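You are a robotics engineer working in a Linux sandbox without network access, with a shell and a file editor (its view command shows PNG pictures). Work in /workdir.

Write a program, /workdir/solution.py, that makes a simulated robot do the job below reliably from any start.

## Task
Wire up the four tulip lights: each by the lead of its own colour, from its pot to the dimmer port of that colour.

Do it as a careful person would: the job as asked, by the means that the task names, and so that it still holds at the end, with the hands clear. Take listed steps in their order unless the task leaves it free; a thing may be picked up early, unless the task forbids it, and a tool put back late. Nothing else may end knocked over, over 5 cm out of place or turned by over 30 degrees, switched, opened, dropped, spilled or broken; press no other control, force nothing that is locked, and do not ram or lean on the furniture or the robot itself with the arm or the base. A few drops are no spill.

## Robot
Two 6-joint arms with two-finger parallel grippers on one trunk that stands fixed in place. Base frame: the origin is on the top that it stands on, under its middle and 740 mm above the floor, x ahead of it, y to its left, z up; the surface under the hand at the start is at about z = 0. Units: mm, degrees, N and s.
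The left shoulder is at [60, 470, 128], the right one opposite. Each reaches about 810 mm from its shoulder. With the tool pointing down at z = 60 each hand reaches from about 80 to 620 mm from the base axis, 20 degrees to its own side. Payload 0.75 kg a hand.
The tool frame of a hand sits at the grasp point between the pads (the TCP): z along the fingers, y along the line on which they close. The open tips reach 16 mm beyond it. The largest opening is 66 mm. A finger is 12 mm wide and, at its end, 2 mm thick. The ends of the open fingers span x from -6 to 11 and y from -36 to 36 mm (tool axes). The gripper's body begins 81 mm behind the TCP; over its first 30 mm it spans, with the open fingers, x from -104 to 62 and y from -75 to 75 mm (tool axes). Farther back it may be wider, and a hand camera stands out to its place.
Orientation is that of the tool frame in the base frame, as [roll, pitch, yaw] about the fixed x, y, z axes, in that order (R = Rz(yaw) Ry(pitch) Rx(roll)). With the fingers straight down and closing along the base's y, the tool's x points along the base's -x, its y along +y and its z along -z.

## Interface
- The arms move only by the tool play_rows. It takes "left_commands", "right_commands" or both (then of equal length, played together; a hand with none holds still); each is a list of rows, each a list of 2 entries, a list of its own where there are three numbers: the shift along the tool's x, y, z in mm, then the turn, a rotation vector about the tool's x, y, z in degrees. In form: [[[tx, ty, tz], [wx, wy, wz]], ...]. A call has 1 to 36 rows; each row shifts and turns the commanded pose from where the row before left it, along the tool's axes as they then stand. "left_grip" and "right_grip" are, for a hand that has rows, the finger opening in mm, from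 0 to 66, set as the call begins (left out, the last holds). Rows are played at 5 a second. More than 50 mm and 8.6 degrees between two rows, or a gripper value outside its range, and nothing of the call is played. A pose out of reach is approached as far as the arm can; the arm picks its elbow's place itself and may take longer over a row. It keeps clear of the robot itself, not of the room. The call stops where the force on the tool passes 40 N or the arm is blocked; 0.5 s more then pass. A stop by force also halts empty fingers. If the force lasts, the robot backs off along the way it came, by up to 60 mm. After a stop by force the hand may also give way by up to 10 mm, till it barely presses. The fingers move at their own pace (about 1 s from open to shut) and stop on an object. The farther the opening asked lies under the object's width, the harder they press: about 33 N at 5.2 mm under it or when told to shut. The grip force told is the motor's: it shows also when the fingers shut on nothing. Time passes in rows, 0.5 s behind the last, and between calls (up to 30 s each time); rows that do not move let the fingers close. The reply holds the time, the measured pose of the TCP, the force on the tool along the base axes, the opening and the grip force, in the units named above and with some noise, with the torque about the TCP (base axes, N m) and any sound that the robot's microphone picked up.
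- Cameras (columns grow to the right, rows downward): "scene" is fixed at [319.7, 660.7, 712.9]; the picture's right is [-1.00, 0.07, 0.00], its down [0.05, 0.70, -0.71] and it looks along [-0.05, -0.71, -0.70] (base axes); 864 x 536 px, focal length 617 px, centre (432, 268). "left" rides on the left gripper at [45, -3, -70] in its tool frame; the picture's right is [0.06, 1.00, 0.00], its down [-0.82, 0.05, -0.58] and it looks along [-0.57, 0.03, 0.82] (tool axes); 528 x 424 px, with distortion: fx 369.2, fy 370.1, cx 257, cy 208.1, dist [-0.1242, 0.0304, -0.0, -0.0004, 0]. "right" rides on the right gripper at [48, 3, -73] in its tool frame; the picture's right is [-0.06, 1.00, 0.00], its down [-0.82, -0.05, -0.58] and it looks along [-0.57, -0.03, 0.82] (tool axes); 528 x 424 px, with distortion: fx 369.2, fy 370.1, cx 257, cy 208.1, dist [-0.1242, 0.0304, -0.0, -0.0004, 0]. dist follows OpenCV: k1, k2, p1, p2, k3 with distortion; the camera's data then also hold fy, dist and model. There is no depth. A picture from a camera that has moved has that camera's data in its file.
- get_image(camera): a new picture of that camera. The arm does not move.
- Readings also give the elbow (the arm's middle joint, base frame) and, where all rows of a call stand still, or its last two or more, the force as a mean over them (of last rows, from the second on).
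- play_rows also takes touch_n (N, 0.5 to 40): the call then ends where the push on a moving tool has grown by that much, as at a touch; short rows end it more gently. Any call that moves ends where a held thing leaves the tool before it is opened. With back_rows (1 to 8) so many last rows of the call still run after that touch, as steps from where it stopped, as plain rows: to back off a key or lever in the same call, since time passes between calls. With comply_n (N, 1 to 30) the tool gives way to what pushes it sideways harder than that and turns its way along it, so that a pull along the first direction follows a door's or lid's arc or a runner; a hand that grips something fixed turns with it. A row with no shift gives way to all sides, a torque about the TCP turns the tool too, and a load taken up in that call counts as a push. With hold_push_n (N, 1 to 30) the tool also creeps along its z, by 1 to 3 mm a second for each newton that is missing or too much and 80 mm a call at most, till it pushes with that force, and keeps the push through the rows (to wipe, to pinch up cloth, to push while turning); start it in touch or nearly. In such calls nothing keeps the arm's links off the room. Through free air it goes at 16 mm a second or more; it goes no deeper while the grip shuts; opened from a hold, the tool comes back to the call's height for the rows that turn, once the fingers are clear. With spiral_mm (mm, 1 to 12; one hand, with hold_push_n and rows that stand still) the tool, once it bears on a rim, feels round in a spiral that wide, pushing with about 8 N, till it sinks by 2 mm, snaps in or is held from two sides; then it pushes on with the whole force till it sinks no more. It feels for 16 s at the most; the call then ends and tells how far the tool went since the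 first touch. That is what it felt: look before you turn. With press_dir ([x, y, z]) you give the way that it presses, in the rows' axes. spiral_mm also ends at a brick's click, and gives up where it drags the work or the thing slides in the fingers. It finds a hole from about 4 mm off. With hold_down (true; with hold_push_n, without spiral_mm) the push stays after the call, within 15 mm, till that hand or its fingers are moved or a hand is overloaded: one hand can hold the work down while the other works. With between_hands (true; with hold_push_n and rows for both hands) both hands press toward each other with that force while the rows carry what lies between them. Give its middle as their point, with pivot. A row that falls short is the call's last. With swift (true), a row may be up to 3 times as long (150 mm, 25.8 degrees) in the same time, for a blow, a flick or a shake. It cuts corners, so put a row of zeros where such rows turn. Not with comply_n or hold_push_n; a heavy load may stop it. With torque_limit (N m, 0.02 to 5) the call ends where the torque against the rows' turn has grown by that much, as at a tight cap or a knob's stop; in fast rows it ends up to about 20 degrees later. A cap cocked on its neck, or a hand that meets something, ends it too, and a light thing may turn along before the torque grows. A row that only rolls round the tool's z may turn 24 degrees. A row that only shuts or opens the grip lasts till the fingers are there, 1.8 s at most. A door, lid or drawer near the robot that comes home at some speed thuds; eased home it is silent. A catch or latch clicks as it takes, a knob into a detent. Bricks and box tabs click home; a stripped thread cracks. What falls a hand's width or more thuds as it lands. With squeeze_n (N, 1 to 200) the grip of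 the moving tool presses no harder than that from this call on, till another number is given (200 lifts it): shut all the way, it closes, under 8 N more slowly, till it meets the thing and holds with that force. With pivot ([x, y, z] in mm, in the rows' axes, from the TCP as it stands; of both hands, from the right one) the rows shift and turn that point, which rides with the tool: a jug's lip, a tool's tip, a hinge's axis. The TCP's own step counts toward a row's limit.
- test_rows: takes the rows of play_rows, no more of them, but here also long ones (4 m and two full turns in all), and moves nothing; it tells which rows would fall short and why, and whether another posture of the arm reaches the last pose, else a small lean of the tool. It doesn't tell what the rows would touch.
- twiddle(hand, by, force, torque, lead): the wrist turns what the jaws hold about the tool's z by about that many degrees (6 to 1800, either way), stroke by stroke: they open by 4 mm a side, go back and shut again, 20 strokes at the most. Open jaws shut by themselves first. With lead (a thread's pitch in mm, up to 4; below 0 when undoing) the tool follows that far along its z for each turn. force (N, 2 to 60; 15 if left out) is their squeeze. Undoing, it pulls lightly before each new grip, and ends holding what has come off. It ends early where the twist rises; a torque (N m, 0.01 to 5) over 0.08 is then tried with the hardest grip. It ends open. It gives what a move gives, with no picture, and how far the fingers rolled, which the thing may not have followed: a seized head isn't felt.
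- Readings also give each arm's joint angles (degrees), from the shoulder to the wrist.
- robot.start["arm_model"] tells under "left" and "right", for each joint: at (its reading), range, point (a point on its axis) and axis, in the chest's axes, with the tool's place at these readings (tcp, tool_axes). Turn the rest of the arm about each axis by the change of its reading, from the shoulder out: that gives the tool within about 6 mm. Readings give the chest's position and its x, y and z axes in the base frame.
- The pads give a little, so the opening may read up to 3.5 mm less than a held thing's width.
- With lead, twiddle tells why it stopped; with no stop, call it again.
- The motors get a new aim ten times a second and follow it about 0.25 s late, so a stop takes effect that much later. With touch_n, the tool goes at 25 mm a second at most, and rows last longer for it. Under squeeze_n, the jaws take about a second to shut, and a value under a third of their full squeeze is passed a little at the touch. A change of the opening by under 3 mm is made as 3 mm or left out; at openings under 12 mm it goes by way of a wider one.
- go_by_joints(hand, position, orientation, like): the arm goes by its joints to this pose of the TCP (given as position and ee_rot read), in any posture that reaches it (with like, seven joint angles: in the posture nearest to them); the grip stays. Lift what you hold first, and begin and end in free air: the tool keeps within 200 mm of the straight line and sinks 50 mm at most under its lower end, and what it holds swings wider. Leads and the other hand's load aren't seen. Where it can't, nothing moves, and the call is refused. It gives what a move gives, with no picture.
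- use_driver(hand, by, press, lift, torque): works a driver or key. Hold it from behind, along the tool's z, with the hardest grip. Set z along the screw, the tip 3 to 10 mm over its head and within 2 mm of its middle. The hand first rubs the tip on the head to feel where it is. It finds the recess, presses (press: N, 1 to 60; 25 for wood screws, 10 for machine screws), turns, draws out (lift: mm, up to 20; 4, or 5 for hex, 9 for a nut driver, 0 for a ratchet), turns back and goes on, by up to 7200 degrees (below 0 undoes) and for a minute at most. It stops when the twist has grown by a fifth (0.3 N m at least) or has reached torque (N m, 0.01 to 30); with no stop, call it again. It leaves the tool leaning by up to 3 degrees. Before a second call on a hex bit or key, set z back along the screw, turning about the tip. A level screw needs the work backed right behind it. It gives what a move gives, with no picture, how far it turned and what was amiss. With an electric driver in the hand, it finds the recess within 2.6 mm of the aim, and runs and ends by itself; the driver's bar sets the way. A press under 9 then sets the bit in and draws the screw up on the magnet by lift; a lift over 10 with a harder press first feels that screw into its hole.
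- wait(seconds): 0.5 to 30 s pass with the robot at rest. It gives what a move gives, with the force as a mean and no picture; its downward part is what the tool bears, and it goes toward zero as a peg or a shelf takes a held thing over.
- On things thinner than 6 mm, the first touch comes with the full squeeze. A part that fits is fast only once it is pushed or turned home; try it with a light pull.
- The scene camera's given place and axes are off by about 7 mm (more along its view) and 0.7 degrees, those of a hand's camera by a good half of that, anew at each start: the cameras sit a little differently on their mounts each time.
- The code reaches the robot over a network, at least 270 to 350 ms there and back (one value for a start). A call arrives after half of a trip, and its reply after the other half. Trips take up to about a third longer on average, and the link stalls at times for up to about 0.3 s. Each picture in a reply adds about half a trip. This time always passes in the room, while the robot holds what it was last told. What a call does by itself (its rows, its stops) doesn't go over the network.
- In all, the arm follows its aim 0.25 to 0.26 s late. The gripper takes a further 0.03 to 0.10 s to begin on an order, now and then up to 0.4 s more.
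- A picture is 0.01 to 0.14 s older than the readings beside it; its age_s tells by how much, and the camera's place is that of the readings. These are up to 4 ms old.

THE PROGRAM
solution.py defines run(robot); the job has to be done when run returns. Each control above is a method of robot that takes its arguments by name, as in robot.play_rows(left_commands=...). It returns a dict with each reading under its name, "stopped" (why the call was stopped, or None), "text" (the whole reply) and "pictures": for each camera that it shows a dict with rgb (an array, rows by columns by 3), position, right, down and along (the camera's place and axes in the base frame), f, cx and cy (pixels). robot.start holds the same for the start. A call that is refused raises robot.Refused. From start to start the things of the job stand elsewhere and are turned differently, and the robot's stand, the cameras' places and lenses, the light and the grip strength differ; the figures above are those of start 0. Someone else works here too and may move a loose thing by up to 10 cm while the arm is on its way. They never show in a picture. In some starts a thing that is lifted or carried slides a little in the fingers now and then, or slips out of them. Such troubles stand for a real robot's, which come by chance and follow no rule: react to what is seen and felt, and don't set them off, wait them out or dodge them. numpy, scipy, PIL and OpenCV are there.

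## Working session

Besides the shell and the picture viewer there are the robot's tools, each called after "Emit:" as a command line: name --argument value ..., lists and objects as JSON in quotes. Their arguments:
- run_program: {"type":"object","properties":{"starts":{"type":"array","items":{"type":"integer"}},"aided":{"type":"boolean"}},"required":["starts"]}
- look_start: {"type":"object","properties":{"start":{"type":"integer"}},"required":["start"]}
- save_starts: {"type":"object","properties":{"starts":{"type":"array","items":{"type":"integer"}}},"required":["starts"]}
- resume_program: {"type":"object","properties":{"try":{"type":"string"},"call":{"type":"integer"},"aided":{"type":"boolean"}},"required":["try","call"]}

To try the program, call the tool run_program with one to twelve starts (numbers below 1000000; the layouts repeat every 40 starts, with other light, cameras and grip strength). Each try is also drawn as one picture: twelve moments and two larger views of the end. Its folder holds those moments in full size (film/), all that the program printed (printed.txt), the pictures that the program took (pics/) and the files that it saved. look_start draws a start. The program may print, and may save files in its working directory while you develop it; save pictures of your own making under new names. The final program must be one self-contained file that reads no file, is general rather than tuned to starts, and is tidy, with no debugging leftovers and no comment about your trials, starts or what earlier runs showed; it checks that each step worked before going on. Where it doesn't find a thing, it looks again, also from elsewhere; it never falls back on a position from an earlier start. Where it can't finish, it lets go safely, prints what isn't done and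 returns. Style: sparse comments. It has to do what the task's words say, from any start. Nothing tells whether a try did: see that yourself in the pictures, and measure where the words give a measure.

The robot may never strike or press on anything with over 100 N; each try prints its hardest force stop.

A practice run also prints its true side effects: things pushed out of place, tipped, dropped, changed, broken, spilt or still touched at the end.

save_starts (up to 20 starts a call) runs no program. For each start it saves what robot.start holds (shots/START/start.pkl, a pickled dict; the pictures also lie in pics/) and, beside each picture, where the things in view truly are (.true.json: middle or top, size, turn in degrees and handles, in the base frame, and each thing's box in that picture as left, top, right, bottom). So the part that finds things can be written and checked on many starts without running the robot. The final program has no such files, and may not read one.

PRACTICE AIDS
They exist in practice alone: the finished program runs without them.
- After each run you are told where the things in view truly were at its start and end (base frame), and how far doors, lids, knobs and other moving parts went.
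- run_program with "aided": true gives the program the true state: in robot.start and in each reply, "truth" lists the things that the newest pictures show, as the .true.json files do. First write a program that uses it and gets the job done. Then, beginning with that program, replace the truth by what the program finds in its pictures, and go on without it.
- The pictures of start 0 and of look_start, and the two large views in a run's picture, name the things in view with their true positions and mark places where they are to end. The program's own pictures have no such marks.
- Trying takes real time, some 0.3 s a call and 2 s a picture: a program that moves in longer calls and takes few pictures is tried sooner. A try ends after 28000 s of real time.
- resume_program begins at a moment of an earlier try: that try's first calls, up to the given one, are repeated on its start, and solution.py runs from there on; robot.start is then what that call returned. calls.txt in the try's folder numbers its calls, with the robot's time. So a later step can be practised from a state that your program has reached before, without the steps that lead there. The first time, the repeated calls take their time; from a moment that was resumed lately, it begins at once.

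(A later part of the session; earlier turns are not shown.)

```bash
cd /workdir && ls && ls src dev tmp | head -120 && wc -l src/*.py && cat src/a_geometry.py src/c_arm.py
```

```text
build.sh
dev
mont.py
pics
runs
shots
solution.py
src
start0
tile.py
tmp
dev:
__pycache__
ba1.py
common.py
det1.py
draw.py
dry.py
exp1.py
exp2.py
exp3.py
exp4.py
geo.py
geo2.py
geo3.py
hooks.py
id1.py
kin.py
load.py
reach.py
routes.py
rows.py
stiff.py
sub.py
t_plug.py
vis0.py
x1.py
x2.py

src:
a_geometry.py
b_vision.py
c_arm.py
d_row.py
e_job.py

tmp:
V30.pkl
a.py
extra.py
f03.png
f09.png
f12.png
f13.png
f16.png
f17.png
lay.pkl
m0.jpg
m1.jpg
m2.jpg
m3.jpg
m4.jpg
obs0.pkl
obs3.pkl
obs30.pkl
origins.pkl
rows.pkl
t.png
u.png
  114 src/a_geometry.py
  333 src/b_vision.py
  224 src/c_arm.py
   76 src/d_row.py
  574 src/e_job.py
 1321 total
"""Wires each tulip light's pot to the dimmer port of its colour.

All places are in the row frame: the base axes, with the origin on the table under the middle
of the dimmer's front. The sockets face -x. Units are mm and degrees.
"""
import itertools
from contextlib import suppress
from functools import cache
from typing import NamedTuple

import cv2
import numpy as np
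from scipy import ndimage
from scipy.optimize import least_squares
from scipy.spatial.transform import Rotation

COLOURS = ('red', 'yellow', 'blue', 'white')
X, Y, Z = np.eye(3)

SOCKETS = np.array([[0, y, 45.] for y in (250, 155, 63, 21, -21, -63, -155, -250)])
POTS, PORTS = (0, 1, 6, 7), (2, 3, 4, 5)
HOLE_RADIUS = 3.7
FLOWER = np.array([70., 0, 217])

# A plug's rings as (place along its axis from the middle of its body, radius).
BODY = ((-14.5, 6.1), (-13.6, 6.9), (13.6, 6.9), (14.5, 6.1))
BOOT = ((-24.5, 2.7), (-14.5, 4.))
BOOT_MIDDLE = -19.5
SHOULDER, PIN_END = 14.5, 23.5
# A plug's middle lies this high on the table, and this far out when it is home.
LYING, SEATED = 7., -13.2
CORD = 360.
HEADINGS = np.arange(0., 360, 10)

# The edge that ends a finger, in the tool frame.
FINGER_END = np.array([4., 0, 16.5])
FINGER_HALF_WIDTH = 5.
OPEN, AJAR = 66., 22.
# The hand from the fingers' ends on: tapering slices of the fingers, then boxes (x, z, half sizes).
SLICES = (0, 6, 14, 25, 40, 65, 97)
HAND = [(0, -160, 38, 75, 65), (-72, -124, 36, 22, 27), (46, -95, 16, 18, 20)]


def turn(vector):
    """Rotation matrices for rotation vectors in degrees."""
    w = np.radians(np.asarray(vector, float))
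    angle = np.sqrt((w*w).sum(-1))[..., None, None] + 1e-12
    k = np.zeros(w.shape + (3,))
    k[..., 0, 1], k[..., 0, 2], k[..., 1, 2] = -w[..., 2], w[..., 1], -w[..., 0]
    k = (k - np.swapaxes(k, -1, -2))/angle
    return np.eye(3) + np.sin(angle)*k + (1 - np.cos(angle))*(k @ k)


def turn_vector(matrix):
    return Rotation.from_matrix(matrix).as_rotvec(degrees=True)


def attitude(heading, tilt, lean=0.):
    """Tool axes with the fingers tilted toward the heading and the hand leaning about it."""
    return turn(Z*heading) @ turn(X*lean) @ turn(-Y*tilt) @ np.diag([-1., 1, -1])


def heading_of(axes):
    return np.degrees(np.arctan2(-axes[0, 1], axes[1, 1]))


def direction(heading, rise=0.):
    return turn(Z*heading) @ turn(-Y*rise) @ X


def unit(v):
    return v/np.linalg.norm(v, axis=-1, keepdims=True)


def wrap(angle):
    return (angle + 180) % 360 - 180


class Chain:
    """Nominal kinematics of one arm, in the base frame."""
    JOINTS = [0, 1, 3, 4, 5, 6]

    def __init__(self, model, chest):
        self.at = np.array(model['at'])[self.JOINTS]
        self.range = np.array(model['range'])[self.JOINTS]
        self.points = np.array(model['point'])[self.JOINTS] + chest
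        self.axes = unit(np.array(model['axis'])[self.JOINTS])
        self.tcp = np.array(model['tcp']) + chest
        self.tool = Rotation.from_matrix(np.array(model['tool_axes']).T).as_matrix()

    def forward(self, q):
        """Tool place and axes, then the joints' points and axes, for one or many postures."""
        steps = turn(self.axes*(q - self.at)[..., None])
        R = np.broadcast_to(np.eye(3), q.shape[:-1] + (3, 3))
        shift, points, axes = 0, [], []
        for i in range(6):
            points.append(R @ self.points[i] + shift)
            axes.append(R @ self.axes[i])
            R = R @ steps[..., i, :, :]
            shift = points[-1] - R @ self.points[i]
        return R @ self.tcp + shift, R @ self.tool, np.stack(points, -2), np.stack(axes, -2)

    def inverse(self, p, R, q):
        """The posture near q that gives this tool pose, or None."""
        for _ in range(40):
            here, axes_here, points, axes = self.forward(q)
            miss = np.r_[(p - here)/5, turn_vector(R @ axes_here.T)]
            if np.abs(miss).max() < 1e-3:
                return q
            J = np.vstack([np.radians(np.cross(axes, here - points).T)/5, axes.T])
            step = np.linalg.solve(J.T @ J + 1e-5*np.eye(6), J.T @ miss)
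            q = q + step*min(1, 20/np.abs(step).max())
        return None


class Stopped(Exception):
    """A step could not be planned, was cut short or did not work."""


class Arm:
    """One arm: its calibration against the row, and moves that allow for its joints' friction."""
    # Expected size of: six joint offsets, the camera's shift and turn on its mount, the row's place.
    SPREAD = np.array([.5, .4, .4, 3, 2, 3, 3, 3, 7, .35, .35, .35, 200, 200, 3])
    # N m per degree.
    STIFFNESS = np.array([3, 4.5, 5.5, 1.6, 4, 1])

    def __init__(self, robot, side):
        self.robot, self.side = robot, side
        self.sign = 1 if side == 'left' else -1
        self.chain = Chain(robot.start['arm_model'][side], np.array(robot.start['chest position']))
        position, axes = self.camera_reading(robot.start['pictures'][side])
        self.mount = self.chain.tool.T @ (position - self.chain.tcp), self.chain.tool.T @ axes
        self.errors, self.expected = np.zeros((2, 15))
        self.sightings = []
        self.finger_end = self.fingers = None
        self.q = self.aim = self.chain.at.copy()
        self.command = self.chain.tcp, self.chain.tool
        # How far each joint's aim leads it while it falls, and while it rises.
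        self.lag = np.array([[-.25, -1.2, -.6, -.3, -.3, -.3], [.25, .55, .55, .3, .3, .3]])
        self.rising = np.ones(6, bool)
        self.gap, self.force, self.heard = OPEN, np.zeros(3), ''

    @staticmethod
    def camera_reading(picture):
        axes = np.array([picture['right'], picture['down'], picture['along']]).T
        return np.array(picture['position']), Rotation.from_matrix(axes).as_matrix()

    @property
    def origin(self):
        return self.errors[12:]

    def mounted(self, errors):
        return self.mount[0] + self.mount[1] @ errors[6:9], self.mount[1] @ turn(errors[9:12])

    def camera(self, q, errors):
        p, R, _, _ = self.chain.forward(q + errors[:6])
        place, axes = self.mounted(errors)
        return p + R @ place - errors[12:], R @ axes

    @property
    def tip(self):
        """The middle between the fingers' ends, in the tool frame."""
        if self.finger_end is None:
            return FINGER_END
        place, axes = self.mounted(self.errors)
        return place + axes @ self.finger_end

    def pose(self, q=None):
        """Where the fingers' ends truly are, and the tool's axes."""
        p, R, _, _ = self.chain.forward((self.q if q is None else q) + self.errors[:6])
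        return p + R @ self.tip - self.origin, R

    def look(self):
        reply = self.robot.get_image(camera=self.side)
        self.heard += str(reply.get('heard', ''))
        picture = reply['pictures'][self.side]
        position, axes = self.camera_reading(picture)
        R = axes @ self.mount[1].T
        q = self.chain.inverse(position - R @ self.mount[0], R, self.q)
        self.q = self.q if q is None else q
        view = View(picture)
        view.q = self.q
        return self.locate(view)

    def locate(self, view):
        view.position, view.axes = self.camera(view.q, self.errors)
        return view

    def calibrate(self, view, matches):
        """Refits the arm's errors, with these (socket, pixel) pairs added to the earlier ones."""
        self.sightings += [(view.q, k, view.local_ray(uv)[:2]) for k, uv in matches]
        q, k, seen = map(np.array, zip(*self.sightings))

        def misses(x):
            errors = self.expected + x*self.SPREAD
            position, axes = self.camera(q, errors)
            local = np.einsum('nji,nj->ni', axes, SOCKETS[k] - position)
            miss = ((local[:, :2]/local[:, 2:] - seen)*view.focal/.5).ravel()
            miss = miss/(1 + (miss/4)**2)**.25
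            if self.finger_end is None:
                return np.r_[miss, x]
            place, axes = self.mounted(errors)
            return np.r_[miss, x, (place + axes @ self.finger_end - FINGER_END)/1.5]

        fit = least_squares(misses, (self.errors - self.expected)/self.SPREAD, max_nfev=40)
        self.errors = self.expected + fit.x*self.SPREAD
        self.locate(view)

    def measure_fingers(self, views):
        brightest = np.max([view.value for view in views], 0)
        self.fingers = ndimage.binary_dilation(brightest < .5, iterations=3)
        end = find_finger_end(views[0], brightest, self.gap, self.mount[1])
        if end is not None and np.linalg.norm(self.mount[0] + self.mount[1] @ end - FINGER_END) < 30:
            self.finger_end = end
        self.calibrate(views[0], [])

    def wrist(self, p, R):
        """From the shoulder to the wrist."""
        return p + self.origin - R @ self.tip - 200*R[:, 2] - self.chain.points[1]

    def posture(self, p, R, near=None):
        """Joint readings that put the fingers' ends at this pose, or None."""
        wrist = self.wrist(p, R)
        if np.linalg.norm(wrist) > 594:
            return None
        if near is None:
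            bearing = np.degrees(np.arctan2(-self.sign*wrist[1], wrist[0]))
            near = np.array([bearing, 10, 95, 0, 65, np.clip(wrap(bearing + self.sign*heading_of(R)), -170, 170)])
        q = self.chain.inverse(p + self.origin - R @ self.tip, R, near + self.errors[:6])
        return None if q is None or not self.allowed(q) else q - self.errors[:6]

    def allowed(self, q):
        """Within the joints' ranges, off the wrist's singularity, the elbow off the side wall."""
        elbow = self.chain.forward(q)[2][2]
        within = (q > self.chain.range[:, 0] + 6).all() and (q < self.chain.range[:, 1] - 6).all()
        return within and q[4] > 11 and elbow[1] > min(-488, self.origin[1] - 510)

    def line(self, q, p, R, step):
        """Postures along a straight line from posture q, or by the joints where a line won't do."""
        here, axes = self.pose(q)
        w = turn_vector(axes.T @ R)
        count = int(max(np.linalg.norm(p - here)/step, np.linalg.norm(w)/(step/4 + 1))) + 1
        path = [q]
        for t in np.arange(1, count + 1)/count:
            path.append(self.posture(here + (p - here)*t, axes @ turn(w*t), path[-1]))
            if path[-1] is None or np.abs(path[-1] - path[-2]).max() > 20:
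                goal = self.posture(p, R)
                if goal is None:
                    raise Stopped('out of reach')
                count = max(count, int(np.abs(goal - q).max()/6) + 1)
                return [q + (goal - q)*t for t in np.arange(1, count + 1)/count]
        return path[1:]

    def path(self, poses, step):
        path = [self.q]
        for p, R in poses:
            path += self.line(path[-1], np.asarray(p, float), R, step)
        return path[1:]

    def follow(self, path, **options):
        """Through these postures, each joint aimed beyond them by what its friction takes."""
        anchor, aims = self.q, []
        for q in path:
            moving = np.abs(q - anchor) > .04
            self.rising = np.where(moving, q > anchor, self.rising)
            anchor = np.where(moving, q, anchor)
            aims.append(q + self.lag[self.rising*1, range(6)])
        self.play(aims, **options)
        self.lag[self.rising*1, range(6)] += .7*np.clip(path[-1] - self.q, -1.2, 1.2)
        self.lag = np.clip(self.lag, -3, 3)

    def move(self, *poses, step=25., **options):
        """Through these poses of the fingers' ends; returns by how much the last was missed."""
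        self.follow(self.path(poses, step), **options)
        return self.pose()[0] - poses[-1][0]

    def approach(self, p, R, way, within):
        """Comes to a pose along this way, again and again until it is met squarely."""
        for tries in range(6):
            miss = self.move((p - way, R), (p, R), step=5)
            miss = np.linalg.norm(np.cross(miss, unit(way)))
            if miss < within*(1 + tries/5):
                break
        return miss

    def rates(self):
        """Changes of the joints' aims for a mm along x, for a mm upward and for a newton along x."""
        _, _, points, axes = self.chain.forward(self.q + self.errors[:6])
        levers = np.cross(axes, self.pose()[0] + self.origin - points)
        inverse = np.linalg.inv(np.vstack([np.radians(levers.T), axes.T]))
        return inverse[:, 0], inverse[:, 2], levers[:, 0]/1000/self.STIFFNESS

    def press(self, aims):
        """Plays aims that may well pass the robot's force limit; tells whether they were cut short."""
        try:
            self.play(aims)
        except Stopped:
            return True
        return False

    def relax(self):
        self.play([self.q + self.lag.mean(0)]*2)

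    def grip(self, opening, **options):
        self.play([self.aim]*2, grip=opening, **options)

    def play(self, aims, grip=None, **options):
        rows, (here, axes) = [], self.command
        for p, R in zip(*self.chain.forward(np.array(aims))[:2]):
            w = turn_vector(axes.T @ R)
            count = int(max(np.linalg.norm(p - here)/45, np.linalg.norm(w)/8)) + 1
            rows += [[((p - here) @ axes @ turn(w*i/count)/count).tolist(), (w/count).tolist()] for i in range(count)]
            here, axes = p, R
        if grip is not None:
            options[self.side + '_grip'] = grip
        for first in range(0, len(rows), 36):
            self.read(self.robot.play_rows(**{self.side + '_commands': rows[first:first + 36]}, **options))
        self.aim, self.command = aims[-1], (here, axes)

    def anchor(self):
        """Names the present aim in absolute terms, so that later rows count from a known pose."""
        p, R = self.command
        angles = Rotation.from_matrix(R).as_euler('xyz', degrees=True)
        self.read(self.robot.go_by_joints(hand=self.side, position=p.tolist(), orientation=angles.tolist(),
                                          like=np.insert(self.aim, 2, 0).tolist()))

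    def read(self, reply):
        self.gap = reply[self.side + '_finger_gap']
        self.force = np.array(reply.get(self.side + '_mean force', reply[self.side + '_ft_force']))
        self.heard += str(reply.get('heard', ''))
        joints = np.array(reply[self.side + '_joint angles'])[Chain.JOINTS]
        R = Rotation.from_euler('xyz', reply[self.side + '_ee_rot'], degrees=True).as_matrix()
        q = self.chain.inverse(np.array(reply[self.side + '_position']), R, joints)
        self.q = joints if q is None or np.abs(q - joints).max() > .6 else q
        if reply['stopped']:
            self.aim, self.command = self.q, self.chain.forward(self.q)[:2]
            raise Stopped(reply['stopped'])
```

```bash
cd /workdir && cat src/d_row.py && sed -n 1,420p src/e_job.py
```

```text
def match_row(arm, view, holes):
    """Tells which sockets these holes are when the row's place is unknown; returns its place and the pairs."""
    if len(holes) < 3:
        return None
    places = np.array([view.meet(uv, 2, SOCKETS[0, 2]) for _, uv, _ in holes])
    in_pot = np.array([colour == 'clay' for colour, _, _ in holes])
    unlike = in_pot[:, None] != np.isin(range(8), POTS)
    found = {}
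    for i, j in zip(*np.triu_indices(len(holes), 1)):
        for a in np.flatnonzero(~unlike[i]):
            for b in np.flatnonzero(~unlike[j]):
                if a == b:
                    continue
                way = (places[i] - places[j])/(SOCKETS[a, 1] - SOCKETS[b, 1])
                if not .85 < np.linalg.norm(way) < 1.18 or unit(way)[1] < .95:
                    continue
                middle = places[i] - way*SOCKETS[a, 1]
                away = np.linalg.norm(places[:, None] - middle - way*SOCKETS[:, 1:2], axis=-1) + 99*unlike
                pairs = tuple((n, away[n].argmin()) for n in np.flatnonzero(away.min(1) < 6))
                found[pairs] = middle*[1, 1, 0]
    ranked = sorted(found, key=len, reverse=True)
    if not ranked or len(ranked[0]) < 3 or any(len(r) == len(ranked[0]) for r in ranked[1:]):
        return None
    return found[ranked[0]] + arm.origin, [(k, holes[n][1]) for n, k in ranked[0]]


def match_holes(view, holes, within):
    """Pairs holes with the sockets that are expected within so many mm of them."""
    scale = view.focal[0]/np.maximum((SOCKETS - view.position) @ view.axes[:, 2], 1)
    expected = view.project(SOCKETS)
    pairs = {}
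    for colour, uv, radius in holes:
        away = np.linalg.norm(expected - uv, axis=1)/scale
        k = int(away.argmin())
        if away[k] < within and (colour == 'clay') == (k in POTS) and .55 < radius/scale[k]/HOLE_RADIUS < 1.35:
            pairs[k] = colour, uv
    return pairs



def row_shape():
    """Balls, as (x, y, z, radius), that cover what a hand could meet on the row."""
    balls = [(45, 0, 82, 18)]
    for y, half, top in [(0, 94, 78)] + [(SOCKETS[k, 1], 34, 70) for k in POTS]:
        for across in np.linspace(y - half, y + half, half//4 + 1):
            balls += [(0, across, z, 0) for z in np.linspace(0, top, 10)]
            balls += [(x, across, top, 0) for x in range(12, 70, 12)]
    for y in SOCKETS[POTS, 1]:
        balls += [(22 + z*.2, y, z, 5) for z in range(70, 200, 8)]
        balls += [(14 + z*.3, y + s*(z - 80)*.4, z, 12) for z in range(90, 160, 10) for s in (-1, 1)]
        balls += [(FLOWER[0], y, FLOWER[2] + z, 32) for z in (-12, 18)]
    return np.array(balls, float)


def plug_shape(plug):
    return np.array([(*plug.along(at), 7 if at > -12 else 4) for at in range(-21, 12, 5)])


def cord_shape(a, b):
    """Where on the table the cord between two plugs is to be expected: in a bow behind them."""
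    a_end, b_end = a.along(-24.5)[:2], b.along(-24.5)[:2]
    depth = np.sqrt(max(2*(CORD/np.pi)**2 - np.sum((a_end - b_end)**2)/4, 0))
    angle = np.radians(np.c_[0:181:2])
    bow = depth*np.abs(np.sin(angle))**.7*unit(a.axis + b.axis + 1e-3)[:2]
    return a_end + (b_end - a_end)*(1 - np.cos(angle))/2 - bow


def clearance(balls, p, R, gap):
    """The least distance between these balls and a hand with its fingers' ends at this pose."""
    boxes = [(0, -(a + b)/2, 5 + .17*b, gap/2 + 3 + .4*b, (b - a)/2) for a, b in zip(SLICES, SLICES[1:])]
    x, z, *half = np.array(boxes + HAND).T
    balls = balls[np.linalg.norm(balls[:, :3] - p, axis=1) < 300]
    outside = np.abs(((balls[:, :3] - p) @ R)[:, None] - np.c_[x, 0*x, z]) - np.array(half).T
    return (np.linalg.norm(np.maximum(outside, 0), axis=-1) - balls[:, 3:] + np.minimum(outside.max(-1), 0)).min(initial=99)



class Wiring:
    """The whole job, and what is known of the sockets and the plugs."""
    # Places for the left hand in the base frame.
    PARK, HUB = np.array([320., 400, 290]), np.array([220., 170, 240])
    TILTS = (30, 35, 24, 17)
    ORDER = (1, 5, 6, 2, 0, 3, 7, 4)
    ATTEMPTS = 36

    def __init__(self, robot):
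        self.robot = robot
        self.arms = Arm(robot, 'left'), Arm(robot, 'right')
        self.active = None
        self.row = row_shape()
        self.votes = np.zeros((8, len(COLOURS)))
        self.colours = {}
        self.seen = []
        self.filled, self.home = set(), set()
        self.setbacks = np.zeros(8, int)
        self.held = None

    # Moving about

    def obstacles(self, arm, apart=None):
        stand = [(-arm.origin[0], -arm.origin[1], z, 58 if z < 110 else 28) for z in range(0, 500, 25)]
        return np.vstack([self.row, stand, *(plug_shape(self.seated(k)) for k in self.filled - {apart})])

    def strain(self, arm, p, R, gap, margin, apart=None):
        """How awkward a pose is; infinite where it is out of reach or too near something."""
        q = arm.posture(p, R)
        if q is None or clearance(self.obstacles(arm, apart), p, R, gap) < margin:
            return np.inf
        return max(0, np.linalg.norm(arm.wrist(p, R)) - 560)/4 + max(0, 20 - q[4])/2

    def slack(self, colour, p):
        """Whether a plug of this colour can be here without pulling on the other end of its lead."""
        return all(np.linalg.norm(p - SOCKETS[k] + 38*X) < CORD - 25 for k in self.filled if self.colours[k] == colour)

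    def plan(self, arm, p, R, height):
        """Postures up, across and down to a pose, as far back from the row as it takes; or None."""
        here, axes = arm.pose()
        balls, gap = self.obstacles(arm), AJAR if self.held else OPEN
        margin = min(12, clearance(balls, here, axes, gap) - 3, clearance(balls, p, R, gap) - 3)
        floor = min(here[2], p[2], height) - 5

        def over(place, back):
            return np.array([min(place[0], -back), place[1], max(place[2], height)])

        def clear(place, axes):
            return (place[2] > floor and clearance(balls, place, axes, gap) > margin
                    and (not self.held or self.slack(self.held.colour, place)))

        hub = self.HUB*[1, arm.sign, 1] - arm.origin, attitude(0, 10)
        for between in [], [hub]:
            for first, last in ((30, 30), (70, 70), (110, 30), (30, 110), (120, 120), (170, 170), (-99, -99)):
                try:
                    path = arm.path([(over(here, first), axes), *between, (over(p, last), R), (p, R)], 28)
                except Stopped:
                    continue
                if all(clear(*arm.pose(q)) for q in path):
                    return path
        return None

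    def travel(self, arm, p, R, height=75., **options):
        path = self.plan(arm, p, R, height)
        if path is None:
            raise Stopped('there is no clear way')
        arm.follow(path, **options)

    def use(self, arm):
        """Parks the other arm."""
        other = self.active
        if other not in (None, arm):
            self.travel(other, self.PARK*[1, other.sign, 1] - other.origin, attitude(0, 0), 150, grip=OPEN)
        self.active = arm

    def look_at(self, arm, target, distance, tilt, heading=0.):
        """A view of a place from about this distance and tilt, or None where the arm has none."""
        place, axes = arm.mounted(arm.errors)
        sight = axes @ unit(np.array([0, -.14, 1]))
        swings = (0, -25*arm.sign, 25*arm.sign, -heading)
        for swing, more, scale in itertools.product(swings, (0, -12, 12, -24), (1, .85, 1.2, 1.5)):
            R = attitude(heading + swing, tilt + more)
            p = target - R @ (sight*distance*scale + place - arm.tip)
            path = p[2] > 40 and self.strain(arm, p, R, OPEN, 15) < 8 and self.plan(arm, p, R, 85.)
            if path:
                self.use(arm)
                arm.follow(path, grip=OPEN)
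                return arm.look()
        return None

    def nearer(self, place):
        """The arms, the one nearer to this place first."""
        return sorted(self.arms, key=lambda arm: -arm.sign*(place[1] + arm.origin[1]))

    # Seeing

    def sight_holes(self, arm, view, within):
        pairs = {k: pair for k, pair in match_holes(view, find_holes(view), within).items() if k not in self.filled}
        for k, (colour, _) in pairs.items():
            if k in PORTS:
                self.votes[k, COLOURS.index(colour)] += 1
        if pairs:
            arm.calibrate(view, [(k, uv) for k, (_, uv) in pairs.items()])
        return pairs

    def sight_flowers(self, arm, view):
        patch = np.array([[0, y, z] for y in range(-16, 17, 4) for z in range(-20, 21, 4)]) + FLOWER
        for k in POTS:
            uv = view.project(patch + SOCKETS[k]*Y)
            uv = uv[sample(arm.fingers, uv, 1.) < .5]
            if len(uv) > len(patch)/2:
                shares = np.array([sample(view.masks[colour], uv).mean() for colour in COLOURS])
                self.votes[k] += shares if shares[:3].max() < .2 else shares*[1, 1, 1, 0]

    def sight_plugs(self, arm, view):
        """Finds the lying plugs in a view and puts them in place of what was known there."""
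        hidden = arm.fingers.astype(np.uint8)
        for k in self.filled:
            for part in BODY, BOOT:
                cv2.fillConvexPoly(hidden, np.int32(self.seated(k).outline(view, part, 4)[2]), 1)
        found = [p for p in find_plugs(view, hidden > 0) if p.score > .5 and (p.middle[0] < 0 or abs(p.middle[1]) > 290)]
        for colour in {p.colour for p in found}:
            self.seen = [p for p in self.seen
                         if p.colour != colour or sample(hidden, view.project(p.along(np.c_[[-24, 14]])), 1.).any()]
        self.seen = sorted(found, key=lambda p: -p.score) + self.seen
        return found

    def sight_seated(self, view, k):
        """Notes how far in a socket's plug is; returns the plug, or None where it is not made out."""
        clear = np.zeros(view.value.shape, bool)
        plug = max((fit_plug(view, self.seated(k, out), (4, 1.5, .7, 3, 3), clear) for out in (0, 3, 6)),
                   key=lambda p: p.score)
        if plug.score > .5:
            return plug
        if find_mouth(view, k, self.colours[k]) is not None:
            self.filled.discard(k)
        return None

    def seated(self, k, out=0.):
        return Plug(self.colours[k], SOCKETS[k] + X*(SEATED - out), 0)

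    def lying(self, colour):
        """The best guesses at the loose plugs of a colour."""
        plugs = []
        for plug in self.seen:
            if plug.colour == colour and all(np.linalg.norm(plug.middle - p.middle) > 12 for p in plugs):
                plugs.append(plug)
        return plugs[:sum(c == colour and k not in self.filled for k, c in self.colours.items())]

    def partner(self, k):
        return next(j for j, colour in self.colours.items() if j != k and colour == self.colours[k])

    def forget(self, plug):
        self.seen = [p for p in self.seen if p.colour != plug.colour or np.linalg.norm(p.middle - plug.middle) > 20]

    def search(self, k):
        """Looks the table over, near this socket's lead first and differently after each setback."""
        colour = self.colours[k]
        known = self.ends(colour)
        start = np.mean([end.middle for end in known] or [SOCKETS[k]], 0)*Y - 90*X
        distance, tilt, swing = ((290, 0, 8), (230, 20, 25), (250, 10, -15))[self.setbacks[k] % 3]
        places = [np.array([x, y, 0.]) for x in (-80, -220) for y in range(-385, 386, 110)]
        for place in sorted(places, key=lambda place: np.linalg.norm(place - start)):
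            for arm in self.nearer(place):
                view = self.look_at(arm, place, distance, tilt, -arm.sign*swing)
                if view:
                    self.sight_plugs(arm, view)
                    break
            if len(self.ends(colour)) > len(known):
                return
        raise Stopped(f'a {colour} plug was not found')

    # Getting ready

    def prepare(self):
        for arm in self.arms:
            p, R = arm.pose()
            away = [(np.array([300, p[1], p[2]]), R)] if p[0] > 305 else []
            arm.move(*away, (self.PARK*[1, arm.sign, 1], attitude(0, 0)))
            arm.anchor()
        for arm in self.arms:
            self.use(arm)
            self.get_bearings(arm)
        for distance, y in itertools.product((300, 380, 240), (200, -200, 60, -60)):
            if self.read_colours():
                return
            arm = self.arms[y < 0]
            view = self.look_at(arm, np.array([20, y, 100.]), distance, 30)
            if view:
                self.sight_holes(arm, view, 6)
                self.sight_flowers(arm, view)
        raise Stopped('the colours of the flowers and the ports are not clear')

    def get_bearings(self, arm):
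        """Finds the row, calibrates the arm against its sockets and surveys this side of the table."""
        s = arm.sign
        arm.move((self.HUB*[1, s, 1], attitude(0, 0)))
        for x, y, tilt in ((215, 0, 5), (200, s*70, 20), (200, -s*40, 20), (170, 0, 0), (230, s*100, 0)):
            arm.move((np.array([x, y - 20, 200]), attitude(0, tilt)))
            views = [arm.look()]
            found = match_row(arm, views[0], find_holes(views[0]))
            if found:
                break
        else:
            raise Stopped('the row of sockets was not found')
        arm.errors[12:] = arm.expected[12:] = found[0]
        arm.calibrate(views[0], found[1])
        for target, distance, tilt, heading in (
                ((-90, s*70, 0), 300, 0, -s*5), ((0, s*40, 45), 200, 30, 0), ((20, s*200, 100), 330, 30, 0),
                ((-90, s*260, 0), 300, 0, -s*12), ((0, s*200, 45), 200, 28, s*8)):
            view = self.look_at(arm, np.array(target, float), distance, tilt, heading)
            if view:
                self.sight_holes(arm, view, 18 if len(views) < 3 else 8)
                views.append(view)
        arm.measure_fingers(views)
        for view in views:
            self.sight_flowers(arm, arm.locate(view))
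            self.sight_plugs(arm, view)

    def read_colours(self):
        """Gives each colour one pot and one port, once three of each are plain."""
        for group in POTS, PORTS:
            votes = self.votes[list(group)]
            shares = votes/(votes.sum(1, keepdims=True) + .2)
            best = max(itertools.permutations(range(4)), key=lambda order: shares[range(4), order].sum())
            if np.sort(shares[range(4), best])[1] < .5:
                return False
            self.colours.update({k: COLOURS[i] for k, i in zip(group, best)})
        return True

    # Planning

    def pick_strain(self, arm, plug, held):
        p, R = held.carried(plug.middle, plug.heading)
        strain = self.strain(arm, p, R, AJAR, -3) + self.strain(arm, p + 40*Z - 12*plug.axis, R, AJAR, -3)/4
        return strain if strain == np.inf else strain + 2*max(0, 4 - clearance(self.obstacles(arm), p, R, AJAR))

    def best_lean(self, arm, k, held):
        """The cost and the lean at which the hand best brings a plug home in this socket."""
        options = []
        for lean in -arm.sign*np.array([0, 10, 20, 30]):
            pose = held.carried(self.seated(k).middle, 0, lean)
            options.append((self.strain(arm, *pose, AJAR, -1, k) + abs(lean)/5, lean))
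            if options[-1][0] <= abs(lean)/5 + 2:
                break
        return min(options)

    def route(self, plug, k, arms):
        """The cheapest way for one hand to take this plug to that socket: cost, arm and grasp."""
        best = (np.inf, None, None)
        for arm, tilt, forward in itertools.product(arms, self.TILTS, (3, -3, -8)):
            held, cost = grasp(plug.colour, tilt, forward), abs(tilt - 30)/2 + (3 - forward)
            cost += max(0, np.linalg.norm(arm.wrist(*held.carried(SOCKETS[k]))) - 500)/50
            if cost < best[0]:
                cost += self.pick_strain(arm, plug, held)
            if cost < best[0]:
                cost += self.best_lean(arm, k, held)[0]
            if cost < best[0]:
                best = (cost, arm, held)
        return best

    def free_places(self, plug, near):
        """Places on the table to lay this plug, the roomy ones near that point first."""
        others = [p.along(a) for p in self.seen for a in (-20, 0, 20) if np.linalg.norm(p.middle - plug.middle) > 12]
        leads = [self.ends(colour) for colour in COLOURS]
        places = [np.array([x, y, LYING]) for x in range(-200, -60, 25) for y in range(-300, 301, 25)]

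        def cost(place):
            room = min([np.linalg.norm(place - other) for other in others] + [50])
            under = sum(self.hindrance(ends, Plug(plug.colour, place, 0)) for ends in leads)
            return np.linalg.norm(place - near) + 8*(50 - room) + 4*under

        return sorted((place for place in places if self.slack(plug.colour, place)), key=cost)

    def detour(self, plug, k, arms):
        """An arm, a grasp and a place to lay a plug that has no direct route, so that it gets one."""
        grasps = [grasp(plug.colour, tilt, forward) for tilt in (20, 0, 35, -20, -35) for forward in (0, -8)]
        picks = [(self.pick_strain(arm, plug, held), arm, held) for arm in arms for held in grasps]
        picks = sorted((pick for pick in picks if pick[0] < np.inf), key=lambda pick: pick[0])[:6]
        for place in self.free_places(plug, (plug.middle + SOCKETS[k])/2*Y - 90*X)[:60]:
            for heading in (0, np.copysign(25, plug.heading)):
                laid = Plug(plug.colour, place, heading)
                pick = next((pick for pick in picks if self.pick_strain(pick[1], laid, pick[2]) < 6), None)
                if pick and self.route(laid, k, self.arms)[0] < 9:
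                    return pick[1], pick[2], laid
        raise Stopped(f'a {plug.colour} plug is out of reach')

    def way(self, plug, k, arms):
        """Arm and grasp for this plug, and the place to lay it first if it can't go straight in."""
        _, arm, held = self.route(plug, k, arms)
        return (arm, held, None) if arm else self.detour(plug, k, arms)

    def hindrance(self, ends, plug):
        """How much a lead, given by the known ones of its two plugs, is in the way of picking up this plug."""
        seated = [end for end in ends if end.middle[2] > 30]
        points = [end.along(np.c_[-24:15:6])[:, :2] for end in seated]
        if len(ends) == 2 and ends[0].colour != plug.colour:
            points.append(cord_shape(*ends))
        if not points:
            return 0.
        away = np.linalg.norm(plug.along(np.c_[[-10, 2, 14]])[:, None, :2] - np.vstack(points), axis=-1).min()
        pose = grasp(plug.colour, 30, 3).carried(plug.middle, plug.heading)
        room = min([clearance(plug_shape(end), *pose, AJAR) for end in seated] + [5])
        return max(0, 28 - away)**2/10 + min(5 - room, 12)**2

    def ends(self, colour):
        return [self.seated(k) for k in self.filled if self.colours[k] == colour] + self.lying(colour)

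    def schedule(self):
        """The first socket and plug of the order in which the leads hinder each other least."""
        loose = [plug for colour in COLOURS for plug in self.lying(colour)]

        @cache
        def hindrance(sockets, plugs, i):
            return self.hindrance([self.seated(k) for k in sockets] + [loose[j] for j in plugs], loose[i])

        def jobs(filled, left):
            leads = [(tuple(k for k in sorted(filled) if self.colours[k] == colour),
                      tuple(i for i in sorted(left) if loose[i].colour == colour)) for colour in COLOURS]
            for i, k in itertools.product(left, set(range(8)) - filled):
                if self.colours[k] == loose[i].colour:
                    side = SOCKETS[k, 1] - SOCKETS[self.partner(k), 1]
                    mates = leads[COLOURS.index(loose[i].colour)][1]
                    cost = sum(hindrance(*lead, i) for lead in leads) + self.ORDER.index(k)*len(left)/20
                    cost += 10*any((loose[j].middle[1] - loose[i].middle[1])*side > 0 for j in mates)
                    cost += 4*(k in PORTS and len(mates) > 1)
                    yield cost + rest(filled | {k}, left - {i}), k, i

        @cache
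        def rest(filled, left):
            return min(jobs(filled, left), default=(0,))[0]

        _, k, i = min(jobs(frozenset(self.filled), frozenset(range(len(loose)))),
                      key=lambda job: job[0] + 25*self.setbacks[job[1]])
        return k, loose[i]

    def choose(self):
        """The socket to work on, and the plug to take there if that is what it needs."""
        jobs = [(self.setbacks[k] - 2, k, None) for k in self.filled - self.home]
        jobs += [(self.setbacks[k] - .5, k, None) for k in self.ORDER
                 if k not in self.filled and len(self.ends(self.colours[k])) < 2]
        if any(map(self.lying, COLOURS)):
            k, plug = self.schedule()
            jobs.append((self.setbacks[k], k, plug))
        return min(jobs, key=lambda job: job[0])[1:]

    # Handling

    def examine(self, arm, plug, tilt):
        """Looks at a lying plug from close by; returns it as it lies now."""
        for distance, less in (150, 0), (170, 20), (260, 30), (150, 0):
            view = self.look_at(arm, plug.middle, distance, tilt - less, plug.heading)
            if view is None:
                continue
            self.sight_holes(arm, view, 4)
            self.forget(plug)
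            found = [p for p in self.sight_plugs(arm, view) if p.colour == plug.colour]
            before, plug = plug, min(found, key=lambda p: np.linalg.norm(p.middle - plug.middle), default=plug)
            if found and distance < 200 and np.linalg.norm(plug.middle - before.middle) < 25:
                return plug
        self.forget(plug)
        raise Stopped(f'a {plug.colour} plug is not where it was seen')

    def pick(self, arm, plug, held):
        p, R = held.carried(plug.middle*[1, 1, 0] + LYING*Z, plug.heading)
        above = p + 40*Z - 12*plug.axis
        self.forget(plug)
        if np.linalg.norm(turn_vector(arm.pose()[1].T @ R)) > 15:
            self.travel(arm, above, R)
        arm.move((above, R), step=12, grip=AJAR)
        arm.approach(p + 14*Z, R, -14*Z, 1.)
        arm.move((p, R), step=4)
        self.take(arm, plug)
        arm.move((above, R), step=10)

    def take(self, arm, plug):
        arm.grip(0)
        if not 10 < arm.gap < 15:
            raise Stopped(f'a {plug.colour} plug was missed')
        self.held = plug.seen_from(*arm.pose())
        self.feel(arm)

    def feel(self, arm, view=None):
        """Measures how the plug sits in the fingers; returns it in the row frame."""
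        view = view or arm.look()
        here, axes = arm.pose()
        plug = find_held(view, self.held.placed(here, axes), axes)
        if arm.gap < 9 or plug.score < .45:
            raise Stopped(f'a {plug.colour} plug does not sit right in the fingers')
        self.held = plug.seen_from(here, axes)
        return plug

    def lay(self, arm, laid):
        """Lowers the held plug to this place on the table and lets go."""
        R = attitude(laid.heading, np.clip(self.held.tilt, -35, 40))
        plug = self.held.placed(np.zeros(3), R)
        p = laid.middle - plug.middle + Z*(1 + 20*abs(plug.axis[2]))
        p[2] = max(p[2], LYING/2)
        self.travel(arm, p + 25*Z, R)
        arm.move((p, R), step=5)
        self.let_go(arm)
        self.seen.insert(0, laid)

    def let_go(self, arm):
        arm.grip(AJAR)
        self.held = None
        p, R = arm.pose()
        arm.move((p - 12*R[:, 2], R), (p - 40*R[:, 2] - 12*X, R), step=8)

    def line_up(self, arm, k):
        """Brings the held plug's pin squarely before the socket's hole."""
        for _ in range(4):
            cost, lean = self.best_lean(arm, k, self.held)
            if cost == np.inf or self.held.carried(np.zeros(3))[0][2] > -1:
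                raise Stopped(f'a {self.held.colour} plug has shifted in the fingers')
            mouth = SOCKETS[k]
            if np.linalg.norm(arm.pose()[0] - mouth) > 30:
                self.travel(arm, *self.held.carried(mouth - X*(PIN_END + 40), 0, lean))
```

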